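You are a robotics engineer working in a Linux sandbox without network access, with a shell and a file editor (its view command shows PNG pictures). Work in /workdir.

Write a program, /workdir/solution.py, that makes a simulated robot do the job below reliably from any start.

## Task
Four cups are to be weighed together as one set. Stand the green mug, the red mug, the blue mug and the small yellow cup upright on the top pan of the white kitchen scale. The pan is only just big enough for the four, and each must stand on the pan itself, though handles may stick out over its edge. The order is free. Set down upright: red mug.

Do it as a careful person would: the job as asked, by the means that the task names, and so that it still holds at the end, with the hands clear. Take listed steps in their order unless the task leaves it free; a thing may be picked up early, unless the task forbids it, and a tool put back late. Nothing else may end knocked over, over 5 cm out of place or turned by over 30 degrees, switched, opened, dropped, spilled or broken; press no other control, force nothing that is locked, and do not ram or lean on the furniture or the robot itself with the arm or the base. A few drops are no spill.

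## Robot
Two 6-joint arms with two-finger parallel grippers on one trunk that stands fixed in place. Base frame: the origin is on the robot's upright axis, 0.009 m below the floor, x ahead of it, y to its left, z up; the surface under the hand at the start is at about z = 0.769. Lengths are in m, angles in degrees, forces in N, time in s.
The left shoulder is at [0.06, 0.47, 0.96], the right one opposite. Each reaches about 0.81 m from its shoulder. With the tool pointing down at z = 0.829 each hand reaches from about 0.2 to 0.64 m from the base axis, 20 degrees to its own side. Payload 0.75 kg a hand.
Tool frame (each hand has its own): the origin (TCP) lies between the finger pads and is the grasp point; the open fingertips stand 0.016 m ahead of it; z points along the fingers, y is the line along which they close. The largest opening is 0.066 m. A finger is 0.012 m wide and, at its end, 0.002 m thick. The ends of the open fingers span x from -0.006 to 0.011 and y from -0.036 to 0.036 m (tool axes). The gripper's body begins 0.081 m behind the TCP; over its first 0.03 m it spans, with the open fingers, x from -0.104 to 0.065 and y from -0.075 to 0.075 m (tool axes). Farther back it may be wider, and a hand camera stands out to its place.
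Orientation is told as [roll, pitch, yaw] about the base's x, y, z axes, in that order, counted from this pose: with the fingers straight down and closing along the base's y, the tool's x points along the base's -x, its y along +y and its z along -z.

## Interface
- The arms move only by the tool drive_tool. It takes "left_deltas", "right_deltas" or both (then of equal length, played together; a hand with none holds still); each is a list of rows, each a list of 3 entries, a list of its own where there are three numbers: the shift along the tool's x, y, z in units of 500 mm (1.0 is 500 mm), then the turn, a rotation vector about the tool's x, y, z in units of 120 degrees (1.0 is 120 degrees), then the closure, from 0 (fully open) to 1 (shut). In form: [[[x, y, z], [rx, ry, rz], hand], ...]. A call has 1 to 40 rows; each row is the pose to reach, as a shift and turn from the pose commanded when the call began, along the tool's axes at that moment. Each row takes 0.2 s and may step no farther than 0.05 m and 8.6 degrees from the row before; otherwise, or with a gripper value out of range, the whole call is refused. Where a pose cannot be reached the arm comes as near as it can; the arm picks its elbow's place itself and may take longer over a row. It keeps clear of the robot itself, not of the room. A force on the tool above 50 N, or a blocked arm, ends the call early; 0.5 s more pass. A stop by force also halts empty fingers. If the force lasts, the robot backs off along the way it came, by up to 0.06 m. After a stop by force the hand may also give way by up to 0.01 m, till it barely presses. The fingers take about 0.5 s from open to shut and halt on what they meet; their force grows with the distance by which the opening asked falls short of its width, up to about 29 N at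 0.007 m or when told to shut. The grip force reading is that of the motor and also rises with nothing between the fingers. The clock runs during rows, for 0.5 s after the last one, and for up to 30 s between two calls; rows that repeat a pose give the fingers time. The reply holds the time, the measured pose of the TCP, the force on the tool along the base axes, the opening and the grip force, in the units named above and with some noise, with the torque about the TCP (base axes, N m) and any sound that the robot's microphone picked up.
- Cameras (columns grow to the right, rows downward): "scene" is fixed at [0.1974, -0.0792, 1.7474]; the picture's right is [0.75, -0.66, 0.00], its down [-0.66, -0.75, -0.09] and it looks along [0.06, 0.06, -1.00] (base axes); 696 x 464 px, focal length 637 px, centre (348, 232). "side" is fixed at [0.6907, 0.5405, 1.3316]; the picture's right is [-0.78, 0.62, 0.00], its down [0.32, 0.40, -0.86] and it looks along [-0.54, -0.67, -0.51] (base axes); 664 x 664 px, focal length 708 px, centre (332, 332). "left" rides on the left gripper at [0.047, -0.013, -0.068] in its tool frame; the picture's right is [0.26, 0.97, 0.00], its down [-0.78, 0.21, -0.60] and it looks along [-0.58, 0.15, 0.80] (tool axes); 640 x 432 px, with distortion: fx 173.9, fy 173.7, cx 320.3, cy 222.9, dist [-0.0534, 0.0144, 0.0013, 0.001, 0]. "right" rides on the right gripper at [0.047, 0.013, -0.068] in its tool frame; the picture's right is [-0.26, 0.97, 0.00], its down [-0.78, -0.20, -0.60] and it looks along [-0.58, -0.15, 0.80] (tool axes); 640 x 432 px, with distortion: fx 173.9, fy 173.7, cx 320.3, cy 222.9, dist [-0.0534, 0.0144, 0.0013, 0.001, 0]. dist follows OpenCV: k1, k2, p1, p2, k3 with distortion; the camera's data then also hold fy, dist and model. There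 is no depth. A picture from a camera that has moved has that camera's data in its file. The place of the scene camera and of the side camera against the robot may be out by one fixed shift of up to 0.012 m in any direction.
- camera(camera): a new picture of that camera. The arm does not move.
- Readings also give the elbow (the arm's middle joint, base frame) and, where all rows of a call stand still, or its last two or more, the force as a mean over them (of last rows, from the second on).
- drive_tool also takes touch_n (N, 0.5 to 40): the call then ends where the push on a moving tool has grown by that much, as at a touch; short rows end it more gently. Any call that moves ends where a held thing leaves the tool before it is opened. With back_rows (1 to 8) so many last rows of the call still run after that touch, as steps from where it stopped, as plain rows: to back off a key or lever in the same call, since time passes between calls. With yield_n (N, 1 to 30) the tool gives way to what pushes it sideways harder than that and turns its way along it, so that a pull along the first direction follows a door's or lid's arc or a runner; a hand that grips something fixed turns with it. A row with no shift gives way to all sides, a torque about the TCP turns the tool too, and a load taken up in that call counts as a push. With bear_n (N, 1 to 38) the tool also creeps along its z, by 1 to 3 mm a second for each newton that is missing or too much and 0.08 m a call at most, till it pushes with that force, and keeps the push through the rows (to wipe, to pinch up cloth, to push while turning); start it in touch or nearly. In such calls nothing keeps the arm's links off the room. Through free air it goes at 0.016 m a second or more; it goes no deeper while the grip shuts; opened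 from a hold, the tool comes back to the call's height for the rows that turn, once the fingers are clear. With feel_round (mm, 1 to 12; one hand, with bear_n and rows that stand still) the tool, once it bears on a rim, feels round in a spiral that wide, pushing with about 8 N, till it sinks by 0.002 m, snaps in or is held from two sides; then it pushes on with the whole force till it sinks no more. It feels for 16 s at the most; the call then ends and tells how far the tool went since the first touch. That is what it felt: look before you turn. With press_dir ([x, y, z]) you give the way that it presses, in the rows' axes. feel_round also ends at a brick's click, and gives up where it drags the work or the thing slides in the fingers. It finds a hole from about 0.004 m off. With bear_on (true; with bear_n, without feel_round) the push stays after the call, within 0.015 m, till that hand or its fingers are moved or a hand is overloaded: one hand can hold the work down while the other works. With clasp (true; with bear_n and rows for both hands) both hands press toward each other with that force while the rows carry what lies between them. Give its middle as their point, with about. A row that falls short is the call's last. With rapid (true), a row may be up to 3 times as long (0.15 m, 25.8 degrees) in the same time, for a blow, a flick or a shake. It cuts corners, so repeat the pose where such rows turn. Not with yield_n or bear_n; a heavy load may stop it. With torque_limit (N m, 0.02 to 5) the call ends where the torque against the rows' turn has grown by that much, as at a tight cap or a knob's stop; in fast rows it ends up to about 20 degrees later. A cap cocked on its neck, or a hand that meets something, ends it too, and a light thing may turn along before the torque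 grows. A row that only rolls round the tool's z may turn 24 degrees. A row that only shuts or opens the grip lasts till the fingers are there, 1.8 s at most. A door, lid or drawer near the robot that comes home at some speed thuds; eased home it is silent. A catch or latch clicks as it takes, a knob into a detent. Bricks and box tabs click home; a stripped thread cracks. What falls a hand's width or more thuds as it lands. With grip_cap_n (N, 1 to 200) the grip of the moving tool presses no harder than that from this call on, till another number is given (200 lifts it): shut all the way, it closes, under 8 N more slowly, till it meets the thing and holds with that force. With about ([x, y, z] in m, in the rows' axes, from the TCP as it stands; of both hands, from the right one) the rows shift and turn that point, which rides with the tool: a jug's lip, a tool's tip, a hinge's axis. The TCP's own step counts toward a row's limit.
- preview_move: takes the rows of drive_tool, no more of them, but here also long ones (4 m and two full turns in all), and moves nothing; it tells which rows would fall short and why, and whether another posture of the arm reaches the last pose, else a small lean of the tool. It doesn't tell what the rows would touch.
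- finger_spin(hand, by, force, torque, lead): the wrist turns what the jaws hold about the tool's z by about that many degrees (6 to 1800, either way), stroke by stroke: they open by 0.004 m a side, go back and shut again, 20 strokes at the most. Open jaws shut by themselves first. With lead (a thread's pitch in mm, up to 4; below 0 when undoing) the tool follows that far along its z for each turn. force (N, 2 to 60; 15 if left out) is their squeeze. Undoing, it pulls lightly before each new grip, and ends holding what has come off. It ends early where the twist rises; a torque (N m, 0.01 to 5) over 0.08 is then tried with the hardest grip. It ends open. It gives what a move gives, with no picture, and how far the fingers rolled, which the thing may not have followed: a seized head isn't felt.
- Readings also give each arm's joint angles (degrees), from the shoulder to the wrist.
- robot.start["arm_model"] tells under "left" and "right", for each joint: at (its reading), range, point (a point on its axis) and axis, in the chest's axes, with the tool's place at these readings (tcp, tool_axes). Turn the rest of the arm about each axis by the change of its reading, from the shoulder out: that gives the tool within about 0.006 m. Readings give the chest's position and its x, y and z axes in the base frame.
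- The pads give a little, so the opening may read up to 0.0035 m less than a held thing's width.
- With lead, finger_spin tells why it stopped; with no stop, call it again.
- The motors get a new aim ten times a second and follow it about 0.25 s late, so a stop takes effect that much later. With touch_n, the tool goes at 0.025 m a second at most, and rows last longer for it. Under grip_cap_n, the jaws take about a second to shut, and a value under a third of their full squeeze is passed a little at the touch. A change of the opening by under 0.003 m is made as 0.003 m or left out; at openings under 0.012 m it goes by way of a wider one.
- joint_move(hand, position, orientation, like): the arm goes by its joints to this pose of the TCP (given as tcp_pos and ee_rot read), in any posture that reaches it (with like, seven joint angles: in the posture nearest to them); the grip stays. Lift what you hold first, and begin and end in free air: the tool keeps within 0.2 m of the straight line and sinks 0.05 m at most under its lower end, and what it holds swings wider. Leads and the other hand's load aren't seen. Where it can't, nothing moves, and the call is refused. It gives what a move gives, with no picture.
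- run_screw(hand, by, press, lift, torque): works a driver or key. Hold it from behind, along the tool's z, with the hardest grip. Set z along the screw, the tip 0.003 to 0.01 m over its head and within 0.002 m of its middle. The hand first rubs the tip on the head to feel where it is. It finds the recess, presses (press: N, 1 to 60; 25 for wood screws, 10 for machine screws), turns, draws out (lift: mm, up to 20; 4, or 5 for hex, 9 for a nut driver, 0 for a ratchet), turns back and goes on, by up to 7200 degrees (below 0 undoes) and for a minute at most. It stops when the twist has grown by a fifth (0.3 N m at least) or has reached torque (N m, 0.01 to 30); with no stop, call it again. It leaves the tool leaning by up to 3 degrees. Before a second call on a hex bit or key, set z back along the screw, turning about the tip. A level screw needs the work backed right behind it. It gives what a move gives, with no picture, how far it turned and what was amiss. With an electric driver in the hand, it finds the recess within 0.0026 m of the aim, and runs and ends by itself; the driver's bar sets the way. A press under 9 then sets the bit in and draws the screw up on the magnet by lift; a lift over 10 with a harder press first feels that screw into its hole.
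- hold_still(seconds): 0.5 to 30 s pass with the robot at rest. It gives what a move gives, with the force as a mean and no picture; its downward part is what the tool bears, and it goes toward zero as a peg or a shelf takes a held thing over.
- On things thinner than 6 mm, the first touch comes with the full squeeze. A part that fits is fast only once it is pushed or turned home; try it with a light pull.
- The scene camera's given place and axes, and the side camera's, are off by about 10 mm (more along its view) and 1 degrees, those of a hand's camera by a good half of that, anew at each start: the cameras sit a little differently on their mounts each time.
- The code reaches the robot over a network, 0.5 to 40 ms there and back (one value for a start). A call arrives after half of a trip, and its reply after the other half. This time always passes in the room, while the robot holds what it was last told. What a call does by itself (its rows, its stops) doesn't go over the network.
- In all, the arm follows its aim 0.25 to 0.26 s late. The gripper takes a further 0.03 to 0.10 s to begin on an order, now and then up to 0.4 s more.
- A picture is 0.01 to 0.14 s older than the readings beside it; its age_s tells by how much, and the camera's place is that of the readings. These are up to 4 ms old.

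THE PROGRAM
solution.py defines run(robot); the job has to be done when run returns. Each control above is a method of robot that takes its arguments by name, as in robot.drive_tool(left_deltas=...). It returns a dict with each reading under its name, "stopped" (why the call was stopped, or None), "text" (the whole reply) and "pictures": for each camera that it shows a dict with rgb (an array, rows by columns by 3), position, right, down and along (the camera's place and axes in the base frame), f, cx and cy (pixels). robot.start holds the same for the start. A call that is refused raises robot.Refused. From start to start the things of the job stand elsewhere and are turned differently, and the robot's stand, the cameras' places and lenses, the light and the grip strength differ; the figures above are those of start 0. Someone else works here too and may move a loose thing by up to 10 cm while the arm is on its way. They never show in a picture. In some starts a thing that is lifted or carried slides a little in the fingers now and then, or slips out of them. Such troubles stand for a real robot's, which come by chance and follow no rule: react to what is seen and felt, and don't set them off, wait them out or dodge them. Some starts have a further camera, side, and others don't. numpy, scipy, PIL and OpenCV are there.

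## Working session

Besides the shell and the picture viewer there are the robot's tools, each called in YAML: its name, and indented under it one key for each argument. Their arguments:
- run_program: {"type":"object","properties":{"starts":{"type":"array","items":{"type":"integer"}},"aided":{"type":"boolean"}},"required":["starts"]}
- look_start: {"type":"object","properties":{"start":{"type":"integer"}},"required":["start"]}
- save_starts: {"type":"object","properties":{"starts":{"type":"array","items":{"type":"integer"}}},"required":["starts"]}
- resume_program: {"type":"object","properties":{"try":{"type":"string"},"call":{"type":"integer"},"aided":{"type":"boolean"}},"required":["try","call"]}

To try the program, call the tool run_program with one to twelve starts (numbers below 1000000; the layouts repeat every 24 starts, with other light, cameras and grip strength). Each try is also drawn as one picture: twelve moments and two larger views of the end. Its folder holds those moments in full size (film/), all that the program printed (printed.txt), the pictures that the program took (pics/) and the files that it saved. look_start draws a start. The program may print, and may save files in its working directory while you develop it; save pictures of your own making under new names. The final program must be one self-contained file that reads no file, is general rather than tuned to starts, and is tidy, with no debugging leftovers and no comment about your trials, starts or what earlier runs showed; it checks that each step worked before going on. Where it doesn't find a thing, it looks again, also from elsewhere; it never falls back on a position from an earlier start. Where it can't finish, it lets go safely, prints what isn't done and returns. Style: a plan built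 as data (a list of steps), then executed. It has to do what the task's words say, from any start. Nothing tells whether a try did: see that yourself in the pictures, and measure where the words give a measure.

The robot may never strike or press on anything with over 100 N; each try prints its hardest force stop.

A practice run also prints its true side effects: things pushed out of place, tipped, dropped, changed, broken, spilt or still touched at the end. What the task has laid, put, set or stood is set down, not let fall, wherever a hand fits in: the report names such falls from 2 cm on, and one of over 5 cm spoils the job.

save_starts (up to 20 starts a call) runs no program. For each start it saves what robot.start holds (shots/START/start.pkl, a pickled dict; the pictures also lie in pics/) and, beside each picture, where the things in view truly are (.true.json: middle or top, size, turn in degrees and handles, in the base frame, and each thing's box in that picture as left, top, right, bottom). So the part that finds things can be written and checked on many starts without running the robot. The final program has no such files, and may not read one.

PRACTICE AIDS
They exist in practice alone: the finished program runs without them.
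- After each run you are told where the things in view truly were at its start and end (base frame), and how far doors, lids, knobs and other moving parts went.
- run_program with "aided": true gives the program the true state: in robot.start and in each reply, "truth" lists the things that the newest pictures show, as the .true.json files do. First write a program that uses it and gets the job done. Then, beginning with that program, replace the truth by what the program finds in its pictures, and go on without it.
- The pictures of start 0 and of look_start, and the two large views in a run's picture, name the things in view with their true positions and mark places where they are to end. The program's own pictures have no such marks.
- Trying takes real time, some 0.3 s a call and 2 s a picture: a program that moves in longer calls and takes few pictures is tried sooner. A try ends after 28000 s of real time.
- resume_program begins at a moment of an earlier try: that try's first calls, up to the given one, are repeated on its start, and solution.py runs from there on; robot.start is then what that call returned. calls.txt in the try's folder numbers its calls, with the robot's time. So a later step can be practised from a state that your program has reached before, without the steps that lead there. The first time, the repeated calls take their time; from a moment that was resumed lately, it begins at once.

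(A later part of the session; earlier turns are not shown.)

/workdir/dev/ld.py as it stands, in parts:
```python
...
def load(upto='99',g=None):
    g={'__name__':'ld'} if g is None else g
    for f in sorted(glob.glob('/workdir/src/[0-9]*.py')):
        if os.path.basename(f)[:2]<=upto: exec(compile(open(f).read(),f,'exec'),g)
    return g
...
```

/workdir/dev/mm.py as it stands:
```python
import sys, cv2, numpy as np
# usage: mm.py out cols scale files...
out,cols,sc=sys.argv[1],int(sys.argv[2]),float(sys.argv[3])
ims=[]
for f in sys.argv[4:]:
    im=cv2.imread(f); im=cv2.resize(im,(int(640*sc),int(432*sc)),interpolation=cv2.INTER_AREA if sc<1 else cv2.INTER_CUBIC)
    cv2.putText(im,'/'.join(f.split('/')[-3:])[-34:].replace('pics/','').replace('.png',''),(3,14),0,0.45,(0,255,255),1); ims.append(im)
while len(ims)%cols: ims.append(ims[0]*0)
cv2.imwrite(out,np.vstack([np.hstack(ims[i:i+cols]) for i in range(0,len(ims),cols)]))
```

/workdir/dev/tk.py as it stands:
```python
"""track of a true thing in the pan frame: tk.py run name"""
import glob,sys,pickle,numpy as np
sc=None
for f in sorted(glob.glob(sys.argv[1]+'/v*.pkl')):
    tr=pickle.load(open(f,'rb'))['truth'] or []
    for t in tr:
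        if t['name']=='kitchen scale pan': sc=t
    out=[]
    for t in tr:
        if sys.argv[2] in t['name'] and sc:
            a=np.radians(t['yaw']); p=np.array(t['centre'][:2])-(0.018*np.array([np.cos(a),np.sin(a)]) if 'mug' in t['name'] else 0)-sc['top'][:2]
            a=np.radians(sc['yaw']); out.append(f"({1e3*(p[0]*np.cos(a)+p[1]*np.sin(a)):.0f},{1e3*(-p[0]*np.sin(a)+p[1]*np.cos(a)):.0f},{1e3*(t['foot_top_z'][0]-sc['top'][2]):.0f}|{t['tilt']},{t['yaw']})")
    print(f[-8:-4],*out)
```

```bash
cd /workdir && cat > dev/go.py <<'E'
"""grasp geometry against opening and later pivots: go.py globs"""
import glob,sys,pickle,numpy as np
sys.path.insert(0,'dev')
rows=[]
for d in sorted(sum((glob.glob(p) for p in sys.argv[1].split(',')),[])):
    cur=None
    for f in sorted(glob.glob(d+'/v*.pkl')):
        s=pickle.load(open(f,'rb'))
        if not s['hold']: cur=None; continue
        if s['camera']=='scene': continue
        w=pickle.loads(s['world']); h=w['state'][19:25]
        if cur is None:
            g=np.linalg.inv(s['hold'][2]); out=g[:3,3]*[1,1,0]; out/=np.linalg.norm(out)
            lean=np.degrees(np.arcsin(g[2,0])); side=np.sign(g[:3,1]@out); az=np.degrees(np.arctan2(out[1],out[0]))
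            cur=dict(run=d[5:],v=f[-8:-4],cup=s['hold'][0],hand=s['hold'][1][0],lean=lean,side=side,az=az,ops=[],hs=[]); rows.append(cur)
        cur['ops'].append(s['opening']*1e3); cur['hs'].append(h)
pickle.dump(rows,open('/tmp/go.pkl','wb'))
np.set_printoptions(precision=1,suppress=True,linewidth=200)
for mug in (1,0):
  for L in range(-45,46,10):
    r=[x for x in rows if (x['cup']!='yellow')==mug and abs(x['lean']-L)<5]
    if r:
        op=np.array([x['ops'][min(1,len(x['ops'])-1)] for x in r]); pv=np.array([np.abs(np.degrees(np.array(x['hs'])[:,3:])).max(0) for x in r])
        print('mug' if mug else 'yel',L,len(r),'op',np.percentile(op,[0,50,90,100]),'rx',np.percentile(pv[:,0],[50,90,100]),'ry',np.percentile(pv[:,1],[50,90,100]),'rz',np.percentile(pv[:,2],[50,90,100]))
for x in rows:
    pv=np.degrees(np.array(x['hs'])[:,3:])
    if max(x['ops'])>6.4 or np.abs(pv[:,1]).max()>6: print(x['run'],x['v'],x['cup'],x['hand'],round(x['lean']),x['side'],round(x['az']),np.array(x['ops'])[[0,1,-1]] if len(x['ops'])>1 else x['ops'],pv[-1])
E
python3 dev/go.py 'runs/012*,runs/013*,runs/014*,runs/015*'
```

```text
mug -35 3 op [8.  8.4 8.4 8.4] rx [ 9.3 11.1 11.6] ry [1.3 1.9 2. ] rz [ 9.2 12.6 13.5]
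mug -25 18 op [5.  5.8 6.7 7. ] rx [4.2 6.4 6.8] ry [ 1.6  4.3 17.4] rz [ 5.6  7.3 26.4]
mug -15 125 op [ 3.6  4.8  5.5 10.3] rx [ 2.7  4.  16.2] ry [0.8 4.2 9.2] rz [3.  5.2 8.5]
mug 15 4 op [5.3 5.6 6.1 6.3] rx [2.8 3.3 3.4] ry [1.5 2.  2. ] rz [3.6 4.  4.1]
yel -25 27 op [2.8 3.9 4.3 4.6] rx [2.9 4.8 5.7] ry [0.9 2.6 3.3] rz [1.6 3.  3.8]
yel -15 7 op [2.8 3.6 3.8 3.8] rx [1.7 2.9 3.4] ry [0.7 0.9 1. ] rz [1.6 3.7 3.8]
yel -5 6 op [3.  3.2 3.6 3.6] rx [1.  1.3 1.4] ry [0.8 1.3 1.3] rz [2.6 5.  6.1]
012_start27 v038 green l -15 -1.0 167 [4.2 4.2 3.8] [-1.2 -0.6  8.2]
012_start28 v063 blue r -15 1.0 -135 [4.9 3.8 3.8] [ 0.3 -6.   4.6]
012_start31 v034 green l -15 1.0 134 [4.6 4.6 3.6] [-0.1 -6.5  4.1]
013_start33 v020 green r -15 -1.0 168 [4.6 4.6 4.3] [-7.2  8.1  0.8]
013_start34 v009 blue l -36 -1.0 -104 [8. 8. 8.] [-9.3 -1.9 -8.4]
013_start37 v024 red r -25 -1.0 -59 [6.1 5.8 3.5] [ -2.8   4.8 -11.5]
013_start37 v035 red r -25 1.0 176 [6.7 6.7 6.7] [ 2.8 -0.3  4.3]
013_start41 v025 green r -15 1.0 106 [5.7 3.8 3.6] [1.  6.5 7.4]
015_start58 v009 blue r -35 1.0 178 [8.4 8.4 8.4] [ 8.3 -1.1  8.5]
015_start58 v028 blue r -34 -1.0 -25 [8.4 8.4 8.4] [-11.6  -1.3 -13.4]
015_start58 v058 green l -25 1.0 42 [7. 7. 7.] [ 4.9 -0.5  6.9]
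015_start63 v022 red r -25 1.0 -150 [6.5 6.5 4.9] [  1.2 -17.3   4.9]
015_start65 v022 green r -15 1.0 117 [ 4.  10.3  4.2] [ 4.   3.8 -0.7]
015_start65 v041 green r -25 1.0 74 [6.8 6.8 6.8] [ 4.9 -0.8  5.4]
```

```bash
cd /workdir && python3 dev/tk.py runs/015_start65 mug | sed -n '22,25p;30,35p'; sed -n '/^lift green/,/^check green/p' runs/015_start65/trace.txt | grep -m14 "^  mv\|^[a-z]" | cut -c1-200;  python3 dev/tk.py runs/015_start58 mug | sed -n '16,21p'; grep -v "^  mv" runs/015_start58/trace.txt | grep -n "approach green" -m1 -A28 | cut -c1-220; cat dev/rl.py; python3 dev/rl.py 'runs/012*,runs/013*,runs/014*,runs/015*' | tail -30
```

```text
v022 (-154,-89,-21|0,-87.0) (42,-42,0|0,-45.0) (-156,199,-22|2,92.0)
v023 (-154,-89,-21|0,-87.0) (42,-42,0|0,-45.0) (-157,189,1|13,86.0)
v024 (-154,-89,-21|0,-87.0) (42,-42,0|0,-45.0) (-152,197,19|5,94.0)
v025 (-154,-89,-21|0,-87.0) (42,-42,0|0,-45.0) (-98,148,20|11,80.0)
v030 (-154,-89,-21|0,-87.0) (42,-42,0|0,-45.0) (42,42,7|1,51.0)
v031 (-154,-89,-21|0,-87.0) (42,-42,0|0,-45.0) (42,42,0|0,51.0)
v032 (-154,-89,-21|0,-87.0) (42,-42,0|0,-45.0) (57,38,0|0,48.0)
v033 (-154,-89,-21|0,-87.0) (42,-42,0|0,-45.0) (57,38,0|0,48.0)
v034 (-154,-89,-21|0,-87.0) (42,-42,0|0,-45.0) (57,38,0|0,48.0)
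v035 (-154,-89,-21|0,-87.0) (42,-42,0|0,-45.0) (57,38,0|0,48.0)
lift green 0 right 0.0
  mv r n6 dq=[ -0.5   0.5 -10.3   0.5  10.9   1.8] miss=[-0.13, -0.71, 1.54, -0.37, -0.84, -0.14] [ 2.  -2.4 -1. ] op=0.0103 t=95.0
carry green 0 right 0.0
  mv r n7 dq=[ -4.  -14.1  27.1  -5.6 -22.4   6.9] miss=[0.11, 0.11, 0.48, 0.02, 0.1, 0.1] [-2.2 -1.9 -4.2] op=0.0042 t=103.0
  mv r n12 dq=[-15.2   5.7 -11.7   6.8   9.6  11.8] miss=[0.21, 0.06, -0.15, -0.29, -0.22, 0.11] [-0.2  1.7  0.3] op=0.0042 t=108.7
  mv r n15 dq=[-3.6  1.4 -1.2  0.9  0.3 -2. ] miss=[-0.11, -0.02, -0.08, -0.05, 0.35, -0.06] [ 0.3 -1.4  0.4] op=0.0042 t=112.9
set_down green 0 right 0.0
  mv r n6 dq=[ 0.1  0.4  1.6  0.2 -2.4 -0.5] miss=[0.04, 0.19, 0.11, -0.19, -0.03, 0.01] [-0.4 -0.6 -2.7] op=0.0042 t=115.2
  mv r n3 dq=[-0.1 -0.4  0.3  0.4 -0.4 -0.1] miss=[-0.12, 0.34, -0.17, -0.31, 0.16, -0.02] [ 1.3 -1.7 -2.9] op=0.0042 t=117.1
  mv r n3 dq=[ 0.1 -0.4  0.2  0.4 -0.3 -0.1] miss=[0.05, 0.17, -0.06, 0.05, -0.08, -0.14] [-0.3  0.6 -1.4] op=0.0042 t=118.9
  mv r n5 dq=[ 0.   0.5  0.8  0.1 -1.2 -0.3] miss=[-0.03, -0.07, -0.11, -0.06, 0.17, -0.01] [ 0.4 -0.3  1.2] op=0.0042 t=121.0
release green 0 right 0.0
  mv r n9 dq=[  0.   -2.  -10.6  -1.   12.3   3. ] miss=[-0.02, -0.58, 1.35, -0.34, -0.67, 0.1] [-0.3 -2.4 -1.6] op=0.0401 t=125.6
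check green 0 right 0.0
v016 (43,-41,4|0,-44.0) (-141,-231,-21|0,-174.0) (-155,202,-21|0,95.0)
v017 (45,-41,-1|1,-44.0) (-141,-231,-21|0,-174.0) (-155,202,-21|0,95.0)
v018 (47,-40,-1|1,-44.0) (-141,-231,-21|0,-174.0) (-155,202,-21|0,95.0)
v019 (50,-45,0|0,-36.0) (-141,-231,-21|0,-174.0) (-155,202,-21|0,95.0)
v020 (50,-45,0|0,-36.0) (-141,-231,-21|0,-174.0) (-155,202,-21|0,95.0)
v021 (50,-45,0|0,-36.0) (-141,-231,-21|0,-174.0) (-155,202,-21|0,95.0)
61:approach green 0 left 0.2
62-  v38 l [b163:0.8 g153:0.7 L80:0.7 m198:0.9 s191:1.0 y77:0.9] miss= dT=[-0.2  1.1  0.1]
63-  v39 l [b171:1.0 g107:0.8 L80:0.7 m223:0.9 r71:0.9 s165:1.0 y83:1.0] miss= dT=[ 0.2  1.1 -2.1]
64-  v40 l [b113:1.0 g130:0.9 m159:1.0 s116:1.0 y48:1.0] miss= dT=[0.4 0.5 0.4]
65-grip green 0 left 0.2
66-  v41 l [b87:0.8 g118:1.0 m65:1.0 s90:1.0 y32:0.9] miss= dT=[0.6 0.6 0.3]
67-  v42 l [g81:1.0 m32:0.9 y10:1.0] miss= dT=[-0.1 -0.   0.1] held=[ 0.1 -0.8 -0.1 -3.2 -0.5 -3.1] tilt=2.3 sc=[-154.8  204.6  -19.8] true=[-156.6  204.7  -22. ] 2
68-lift green 0 left 0.2
69-  v43 l [g81:1.0 m18:1.0 y42:1.0] miss= dT=[-0.8 -0.7  0.1] held=[ 0.1 -1.  -0.3 -3.2 -0.7 -3.2] tilt=0.4 sc=[-157.3  204.4   24.4] true=[-155.9  204.6   23. ] 0
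70-carry green 0 left 0.2
71-  v44 s [b158:0.9 g161:0.4 m447:1.0 r151:1.0 s218:1.0 y110:1.0] miss= held=[ 0.1 -1.  -0.3 -3.2 -0.7 -3.2] tilt=0.4 sc=[-157.3  204.6   24.4] true=[-155.9  204.6   23. ] 0
72-  v45 l [g81:0.9 m39:0.8 y93:1.0] miss= dT=[ 0.2 -1.4 -0.2] held=[ 0.1 -1.  -0.1 -3.3 -0.5 -3.1] tilt=0.2 sc=[-85.4 144.7  26.5] true=[-85.6 145.1  26. ] 0
73-  v46 l [g81:1.0 m73:0.8 s68:1.0 y84:1.0] miss= dT=[ 0.  -1.3  1.3] held=[ 0.1 -0.8  0.1 -3.3 -0.5 -3. ] tilt=0.3 sc=[15.3 61.7 27.8] true=[15.8 61.5 27. ] 0
74-  v47 l [g81:0.9 m46:0.8 s105:1.0 y51:0.9] miss= dT=[-0.1  0.1  0.3] held=[ 0.  -0.7  0.2 -3.3 -0.5 -2.9] tilt=0.4 sc=[41.4 41.8 19.6] true=[41.9 41.3 19. ] 0
75-set_down green 0 left 0.2
76-  v48 l [g81:0.9 m53:0.9 s95:1.0 y48:1.0] miss= dT=[0.2 0.3 0. ] held=[ 0.  -0.6  0.3 -3.2 -0.6 -2.8] tilt=0.9 sc=[40.  44.   3.4] true=[40.1 43.5  2. ] 1
77-  v49 l [g81:0.9 m47:0.9 s97:1.0 y47:0.9] miss= dT=[-0.1 -0.2 -0.1] held=[-0.  -0.6  0.3 -3.2 -0.5 -2.8] tilt=0.2 sc=[41.4 42.2  6.5] true=[42.  42.3  6. ] 0
78-  v50 l [g81:0.9 m48:0.9 s96:1.0 y45:1.0] miss= dT=[-0.3  0.1  0. ] held=[-0.1 -0.5  0.3 -3.2 -0.6 -2.8] tilt=0.3 sc=[41.7 42.8  0.1] true=[42.  43.3  0. ] 0
79-release green 0 left 0.2
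80-  v51 l [b78:1.0 g108:0.9 m57:0.8 s105:1.0 y45:1.0] miss= dT=[-3.3 -1.1  2.8]
81-  v52 l [b78:0.9 g135:0.9 m170:0.6 s119:1.0 y72:0.9] miss= dT=[-0.2 -0.6  0.4]
82-check green 0 left 0.2
83-survey
84-  v53 s [b159:0.9 g143:0.9 m447:1.0 r151:1.0 s186:1.0 y110:1.0] miss=
85-TROUBLE the green cup does not stand in its corner
86-put_aside
87-clear_hands
88-survey
89-  v54 s [b159:0.9 g141:0.9 m451:1.0 r151:1.0 s186:1.0 y110:1.0] miss=
"""shift of the cup on release, in the tool's level axes"""
import sys; sys.path.insert(0,'dev')
from rp import *
def tp(d,c,near):
    nm={'yellow':'weighing cup','blue':'rinsing mug'}.get(c,'mug'); L=[]
    for t in d['truth'] or []:
        if t['name']==nm:
            a=np.radians(t['yaw']); L.append((np.array(t['centre'][:2])-(0.018*np.array([np.cos(a),np.sin(a)]) if 'mug' in nm else 0),t))
    return min(L,key=lambda r:np.linalg.norm(r[0]-near)) if L else None
M=[]
for run in sorted(sum((glob.glob(p) for p in sys.argv[1].split(',')),[])):
    fs=sorted(glob.glob(run+'/v*.pkl')); D=[pickle.load(open(f,'rb')) for f in fs]
    for i in range(1,len(D)-1):
        if D[i-1]['hold'] and not D[i]['hold'] and D[i]['camera']!='scene':
            d,w,v=getw(fs[i-1]); c=w.hold.cup; P=w.pose(c); T=w.tool(w.hold.hand)
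            a,b,e=(tp(D[k],c,P[:2,3]) for k in (i-1,i,i+1))
            if not(a and b and e): continue
            out=unit((T-P)[:2,3]); R=np.array([out,unit(T[:2,0])])
            if c=='yellow': print(fs[i][5:],'open',1e3*R@(b[0]-a[0]),'rise',1e3*R@(e[0]-b[0]),'tilt',a[1]['tilt'],b[1]['tilt'],'dyaw',b[1]['yaw']-a[1]['yaw'],'op',d['opening'],'lean',round(np.degrees(np.arcsin(-T[2,0]))))
            else: M.append(1e3*R@(e[0]-a[0]))
print(np.mean(M,0),np.std(M,0),np.abs(M).max(0))
013_start38/v059.pkl open [0. 0.] rise [0. 0.] tilt 0 0 dyaw 0.0 op 0.0042 lean 25
013_start39/v043.pkl open [0. 0.] rise [0. 0.] tilt 0 0 dyaw -1.0 op 0.0044 lean 24
013_start41/v075.pkl open [0. 0.] rise [0. 0.] tilt 1 0 dyaw 0.0 op 0.0038 lean 25
013_start42/v042.pkl open [0. 0.] rise [0. 0.] tilt 0 0 dyaw 0.0 op 0.0034 lean 14
013_start43/v055.pkl open [-1.2 -0.6] rise [0. 0.] tilt 1 0 dyaw 0.0 op 0.0032 lean 22
013_start46/v013.pkl open [-1.3 -0.5] rise [0. 0.] tilt 0 0 dyaw 0.0 op 0.0039 lean 22
014_start33/v062.pkl open [-1.  -0.1] rise [0. 0.] tilt 0 0 dyaw 0.0 op 0.004 lean 24
014_start36/v051.pkl open [ 0.2 -1. ] rise [0. 0.] tilt 0 0 dyaw 0.0 op 0.0034 lean 15
014_start48/v059.pkl open [0. 0.] rise [0. 0.] tilt 0 0 dyaw 0.0 op 0.004 lean 24
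014_start49/v046.pkl open [-0.7 -0.6] rise [0. 0.] tilt 0 0 dyaw -1.0 op 0.0036 lean 25
014_start50/v028.pkl open [0. 0.] rise [0. 0.] tilt 0 0 dyaw 0.0 op 0.0034 lean 5
014_start51/v077.pkl open [-0.4 -0.9] rise [0. 0.] tilt 3 0 dyaw -1.0 op 0.003 lean 23
014_start52/v058.pkl open [0. 0.] rise [0. 0.] tilt 0 0 dyaw 0.0 op 0.0038 lean 14
014_start53/v072.pkl open [ 0.4 -0.9] rise [0. 0.] tilt 0 0 dyaw 1.0 op 0.0036 lean 15
014_start54/v056.pkl open [0. 0.] rise [0. 0.] tilt 0 0 dyaw 0.0 op 0.0042 lean 24
014_start55/v029.pkl open [-3.1  8.8] rise [0. 0.] tilt 0 0 dyaw -22.0 op 0.0028 lean 24
014_start56/v044.pkl open [0. 0.] rise [0. 0.] tilt 0 0 dyaw 0.0 op 0.0036 lean 23
014_start57/v058.pkl open [ 1.  -0.1] rise [0. 0.] tilt 0 0 dyaw 0.0 op 0.0044 lean 24
015_start58/v092.pkl open [ 0.5 -1.4] rise [0. 0.] tilt 1 0 dyaw -1.0 op 0.0032 lean 22
015_start59/v014.pkl open [0. 0.] rise [0. 0.] tilt 0 0 dyaw 0.0 op 0.0041 lean 23
015_start60/v043.pkl open [0. 0.] rise [0. 0.] tilt 0 0 dyaw 0.0 op 0.0037 lean 24
015_start61/v044.pkl open [0. 0.] rise [0. 0.] tilt 0 0 dyaw 0.0 op 0.0042 lean 24
015_start62/v058.pkl open [-0.7 -0.7] rise [0. 0.] tilt 0 0 dyaw 0.0 op 0.0028 lean 15
015_start64/v056.pkl open [0. 0.] rise [0. 0.] tilt 1 0 dyaw 0.0 op 0.0036 lean 15
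015_start65/v077.pkl open [0. 0.] rise [0. 0.] tilt 0 0 dyaw 0.0 op 0.004 lean 25
015_start66/v043.pkl open [-1.   0.1] rise [0. 0.] tilt 1 0 dyaw 0.0 op 0.0031 lean 4
015_start67/v062.pkl open [0. 0.] rise [0. 0.] tilt 0 0 dyaw 0.0 op 0.0032 lean 24
015_start68/v043.pkl open [0. 0.] rise [0. 0.] tilt 0 0 dyaw -1.0 op 0.0046 lean 25
015_start69/v061.pkl open [-1.  -0.1] rise [0. 0.] tilt 1 0 dyaw 0.0 op 0.0033 lean 24
[-0.3 -0.2] [2.  0.7] [15.8  3.1]
```

```bash
cd /workdir && python3 dev/tk.py runs/015_start58 mug | sed -n '49,53p'; python3 dev/mm.py /tmp/m.png 2 0.7 runs/015_start65/v031.jpg runs/015_start65/v032.jpg runs/015_start58/v050.jpg runs/015_start58/v051.jpg
sed -i 's/            else: M.append(1e3\*R@(e\[0\]-a\[0\]))/            else:\n                M.append(1e3*R@(e[0]-a[0]))\n                if np.abs(M[-1]).max()>2.5: print("MUG",fs[i][5:],c,M[-1],"open",1e3*R@(b[0]-a[0]),"op",d["opening"],"lean",round(np.degrees(np.arcsin(-T[2,0]))),"tilt",a[1]["tilt"],"depth",round(1e3*(0.095-(T-P)[2,3])))/' dev/rl.py; python3 dev/rl.py 'runs/009*,runs/01[0-5]*' | grep -A1 MUG | grep "MUG\|^\["
```

```text
v049 (43,-40,0|0,-40.0) (-141,-231,-21|0,-174.0) (42,42,6|0,64.0)
v050 (43,-40,0|0,-40.0) (-141,-231,-21|0,-174.0) (42,43,0|0,64.0)
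v051 (43,-40,0|0,-40.0) (-141,-231,-21|0,-174.0) (58,44,0|0,70.0)
v052 (43,-40,0|0,-40.0) (-141,-231,-21|0,-174.0) (58,44,0|0,70.0)
v053 (43,-40,0|0,-40.0) (-141,-231,-21|0,-174.0) (58,44,0|0,70.0)
MUG 010_start20/v013.pkl green [-0.7  4.3] open [-0.7  4.3] op 0.0049 lean 11 tilt 4 depth 1
MUG 011_start28/v103.pkl red [7. 6.] open [7. 6.] op 0.0054 lean 33 tilt 1 depth 1
MUG 012_start28/v043.pkl green [ 3.5 -2.4] open [ 3.5 -2.4] op 0.0035 lean 14 tilt 3 depth -15
MUG 013_start33/v150.pkl red [-4.9 -0.8] open [-4.9 -0.8] op 0.0056 lean -14 tilt 0 depth 23
MUG 013_start36/v079.pkl blue [ 0.3 -3.1] open [ 0.3 -3.1] op 0.0054 lean 18 tilt 3 depth 18
MUG 015_start58/v019.pkl blue [-5.7  2.6] open [-5.7  2.6] op 0.0084 lean 35 tilt 1 depth 21
MUG 015_start58/v051.pkl green [-15.8   2.7] open [-15.8   2.7] op 0.0038 lean 14 tilt 0 depth 22
MUG 015_start65/v032.pkl green [-15.6  -0.1] open [-15.6  -0.1] op 0.0042 lean 19 tilt 0 depth 16
```

View /tmp/m.png

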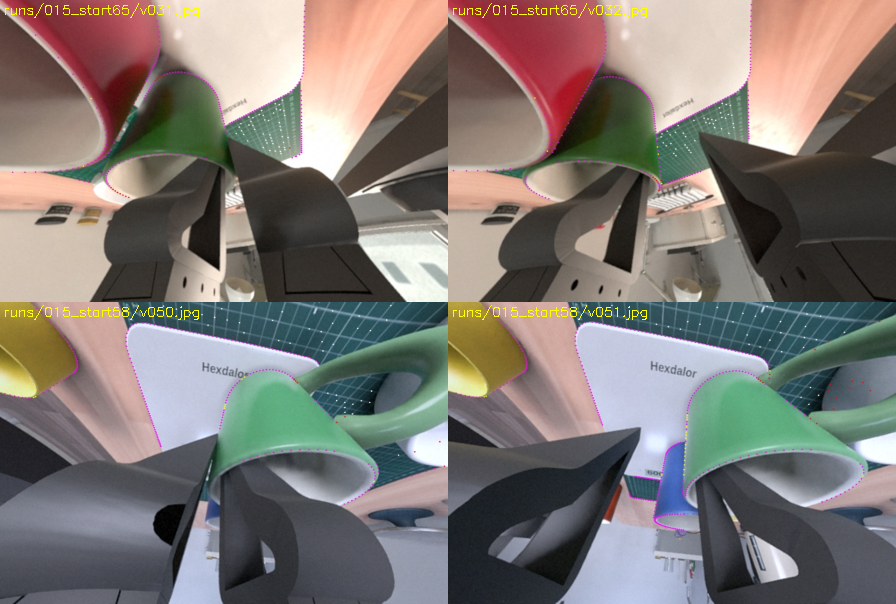

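```bash
cd /workdir && cat > dev/go2.py <<'E'
import pickle,numpy as np
np.set_printoptions(precision=1,suppress=True,linewidth=200)
rows=pickle.load(open('/tmp/go.pkl','rb'))
for mug in (1,0):
  for L in range(-45,46,10):
    r=[x for x in rows if (x['cup']!='yellow')==mug and abs(x['lean']-L)<5 and len(x['hs'])>2]
    if r:
        h=np.array([x['hs'][2]*[1e3,1e3*x['side'],1e3,57.3*x['side'],57.3,57.3*x['side']] for x in r])
        print('mug' if mug else 'yel','lean',-L,len(r),'median',np.median(h,0),'mad',1.48*np.median(abs(h-np.median(h,0)),0))
E
python3 dev/go2.py; cat dev/ed.py; cat dev/a19.py
```

```text
mug lean 35 3 median [-0.7  2.9 -0.2  8.7 -1.3  9.2] mad [0.1 0.4 0.3 0.5 0.4 0.3]
mug lean 25 18 median [ 0.1  1.9  0.1  3.9 -1.   5.5] mad [0.2 0.4 0.2 1.4 0.7 1.7]
mug lean 15 125 median [ 0.2  1.   0.1  2.2 -0.5  2.7] mad [0.3 0.7 0.3 1.1 0.4 1.8]
mug lean -15 4 median [-0.1  1.4 -0.2  2.8  0.8 -3.5] mad [0.  0.2 0.3 0.7 0.1 0.7]
yel lean 25 27 median [-0.2  2.2 -0.3  1.9 -0.  -0.5] mad [0.2 0.8 0.3 1.5 0.6 1.8]
yel lean 15 7 median [-0.   1.1 -0.1  1.4  0.5 -0.7] mad [0.2 0.4 0.3 0.7 0.3 1.4]
yel lean 5 6 median [-0.   1.1 -0.2  0.5  0.4 -0.4] mad [0.2 0.6 0.4 0.7 0.4 3.2]
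def sub(f,a,b):
    s=open(f).read(); assert s.count(a)==1,(f,a,s.count(a)); open(f,'w').write(s.replace(a,b))
def between(f,a,b,new):
    s=open(f).read(); i=s.index(a); j=s.index(b,i) if b else len(s); open(f,'w').write(s[:i]+new+s[j:])
import sys; sys.path.insert(0,'/workdir/dev')
from ld import *; load('80',globals())
np.set_printoptions(linewidth=200,precision=2,suppress=True)
def mk(s):
    st=pickle.load(open(f'/workdir/shots/{s}/start.pkl','rb')); L=layout(truth(s))
    W=World(st); W.reset('table',L['table'],.0005)
    for k in THINGS: W.reset(k,L[k],[.001,.001,.01]); W.found.add(k)
    return W
def sim(W):
    T=choose_transfers(W,[]); out=[]
    for t in T:
        src=W.pose(t.cup); G=src@t.grasp; W.read_joints[t.hand]=joints_for(t.hand,G); r0=joint_room(W.read_joints[t.hand]); W.take_hold(t.cup,t.hand)
        W.read_joints[t.hand]=joints_for(t.hand,raised(G,CARRY_LEVEL))
        goal=corner_pose(W,t.corner,t.yaw)
        way,ok=find_way(standing(W,[t.cup])[0],t.hand,t.grasp,raised(goal,CARRY_LEVEL-PLATE_TOP),standing(W,[c for c in CUPS if c!=t.cup]))
        if way is None: ok='X'; ln=0
        else: ln=np.linalg.norm(np.diff(way[:,:2,3],axis=0),axis=1).sum()
        W.read_joints[t.hand]=joints_for(t.hand,goal@t.grasp); r1=joint_room(W.read_joints[t.hand]); W.let_go(.001)
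        lean=np.arcsin(np.clip(t.grasp[2,0],-1,1))
        out.append(f"{t.cup[0]}{t.corner}{t.hand[0].upper()} c{t.cost:.1f} l{-lean/DEG:.0f} y{t.yaw/DEG:.0f} r{r0/DEG:.0f}/{r1/DEG:.0f} w{ln:.2f}{'' if ok==True else ' HIGH' if ok==False else ' X'}")
    return out
if __name__=='__main__':
  for s in range(int(sys.argv[1]),int(sys.argv[2])):
    t0=time.time(); print(s,' | '.join(sim(mk(s))),round(time.time()-t0),flush=True)
```

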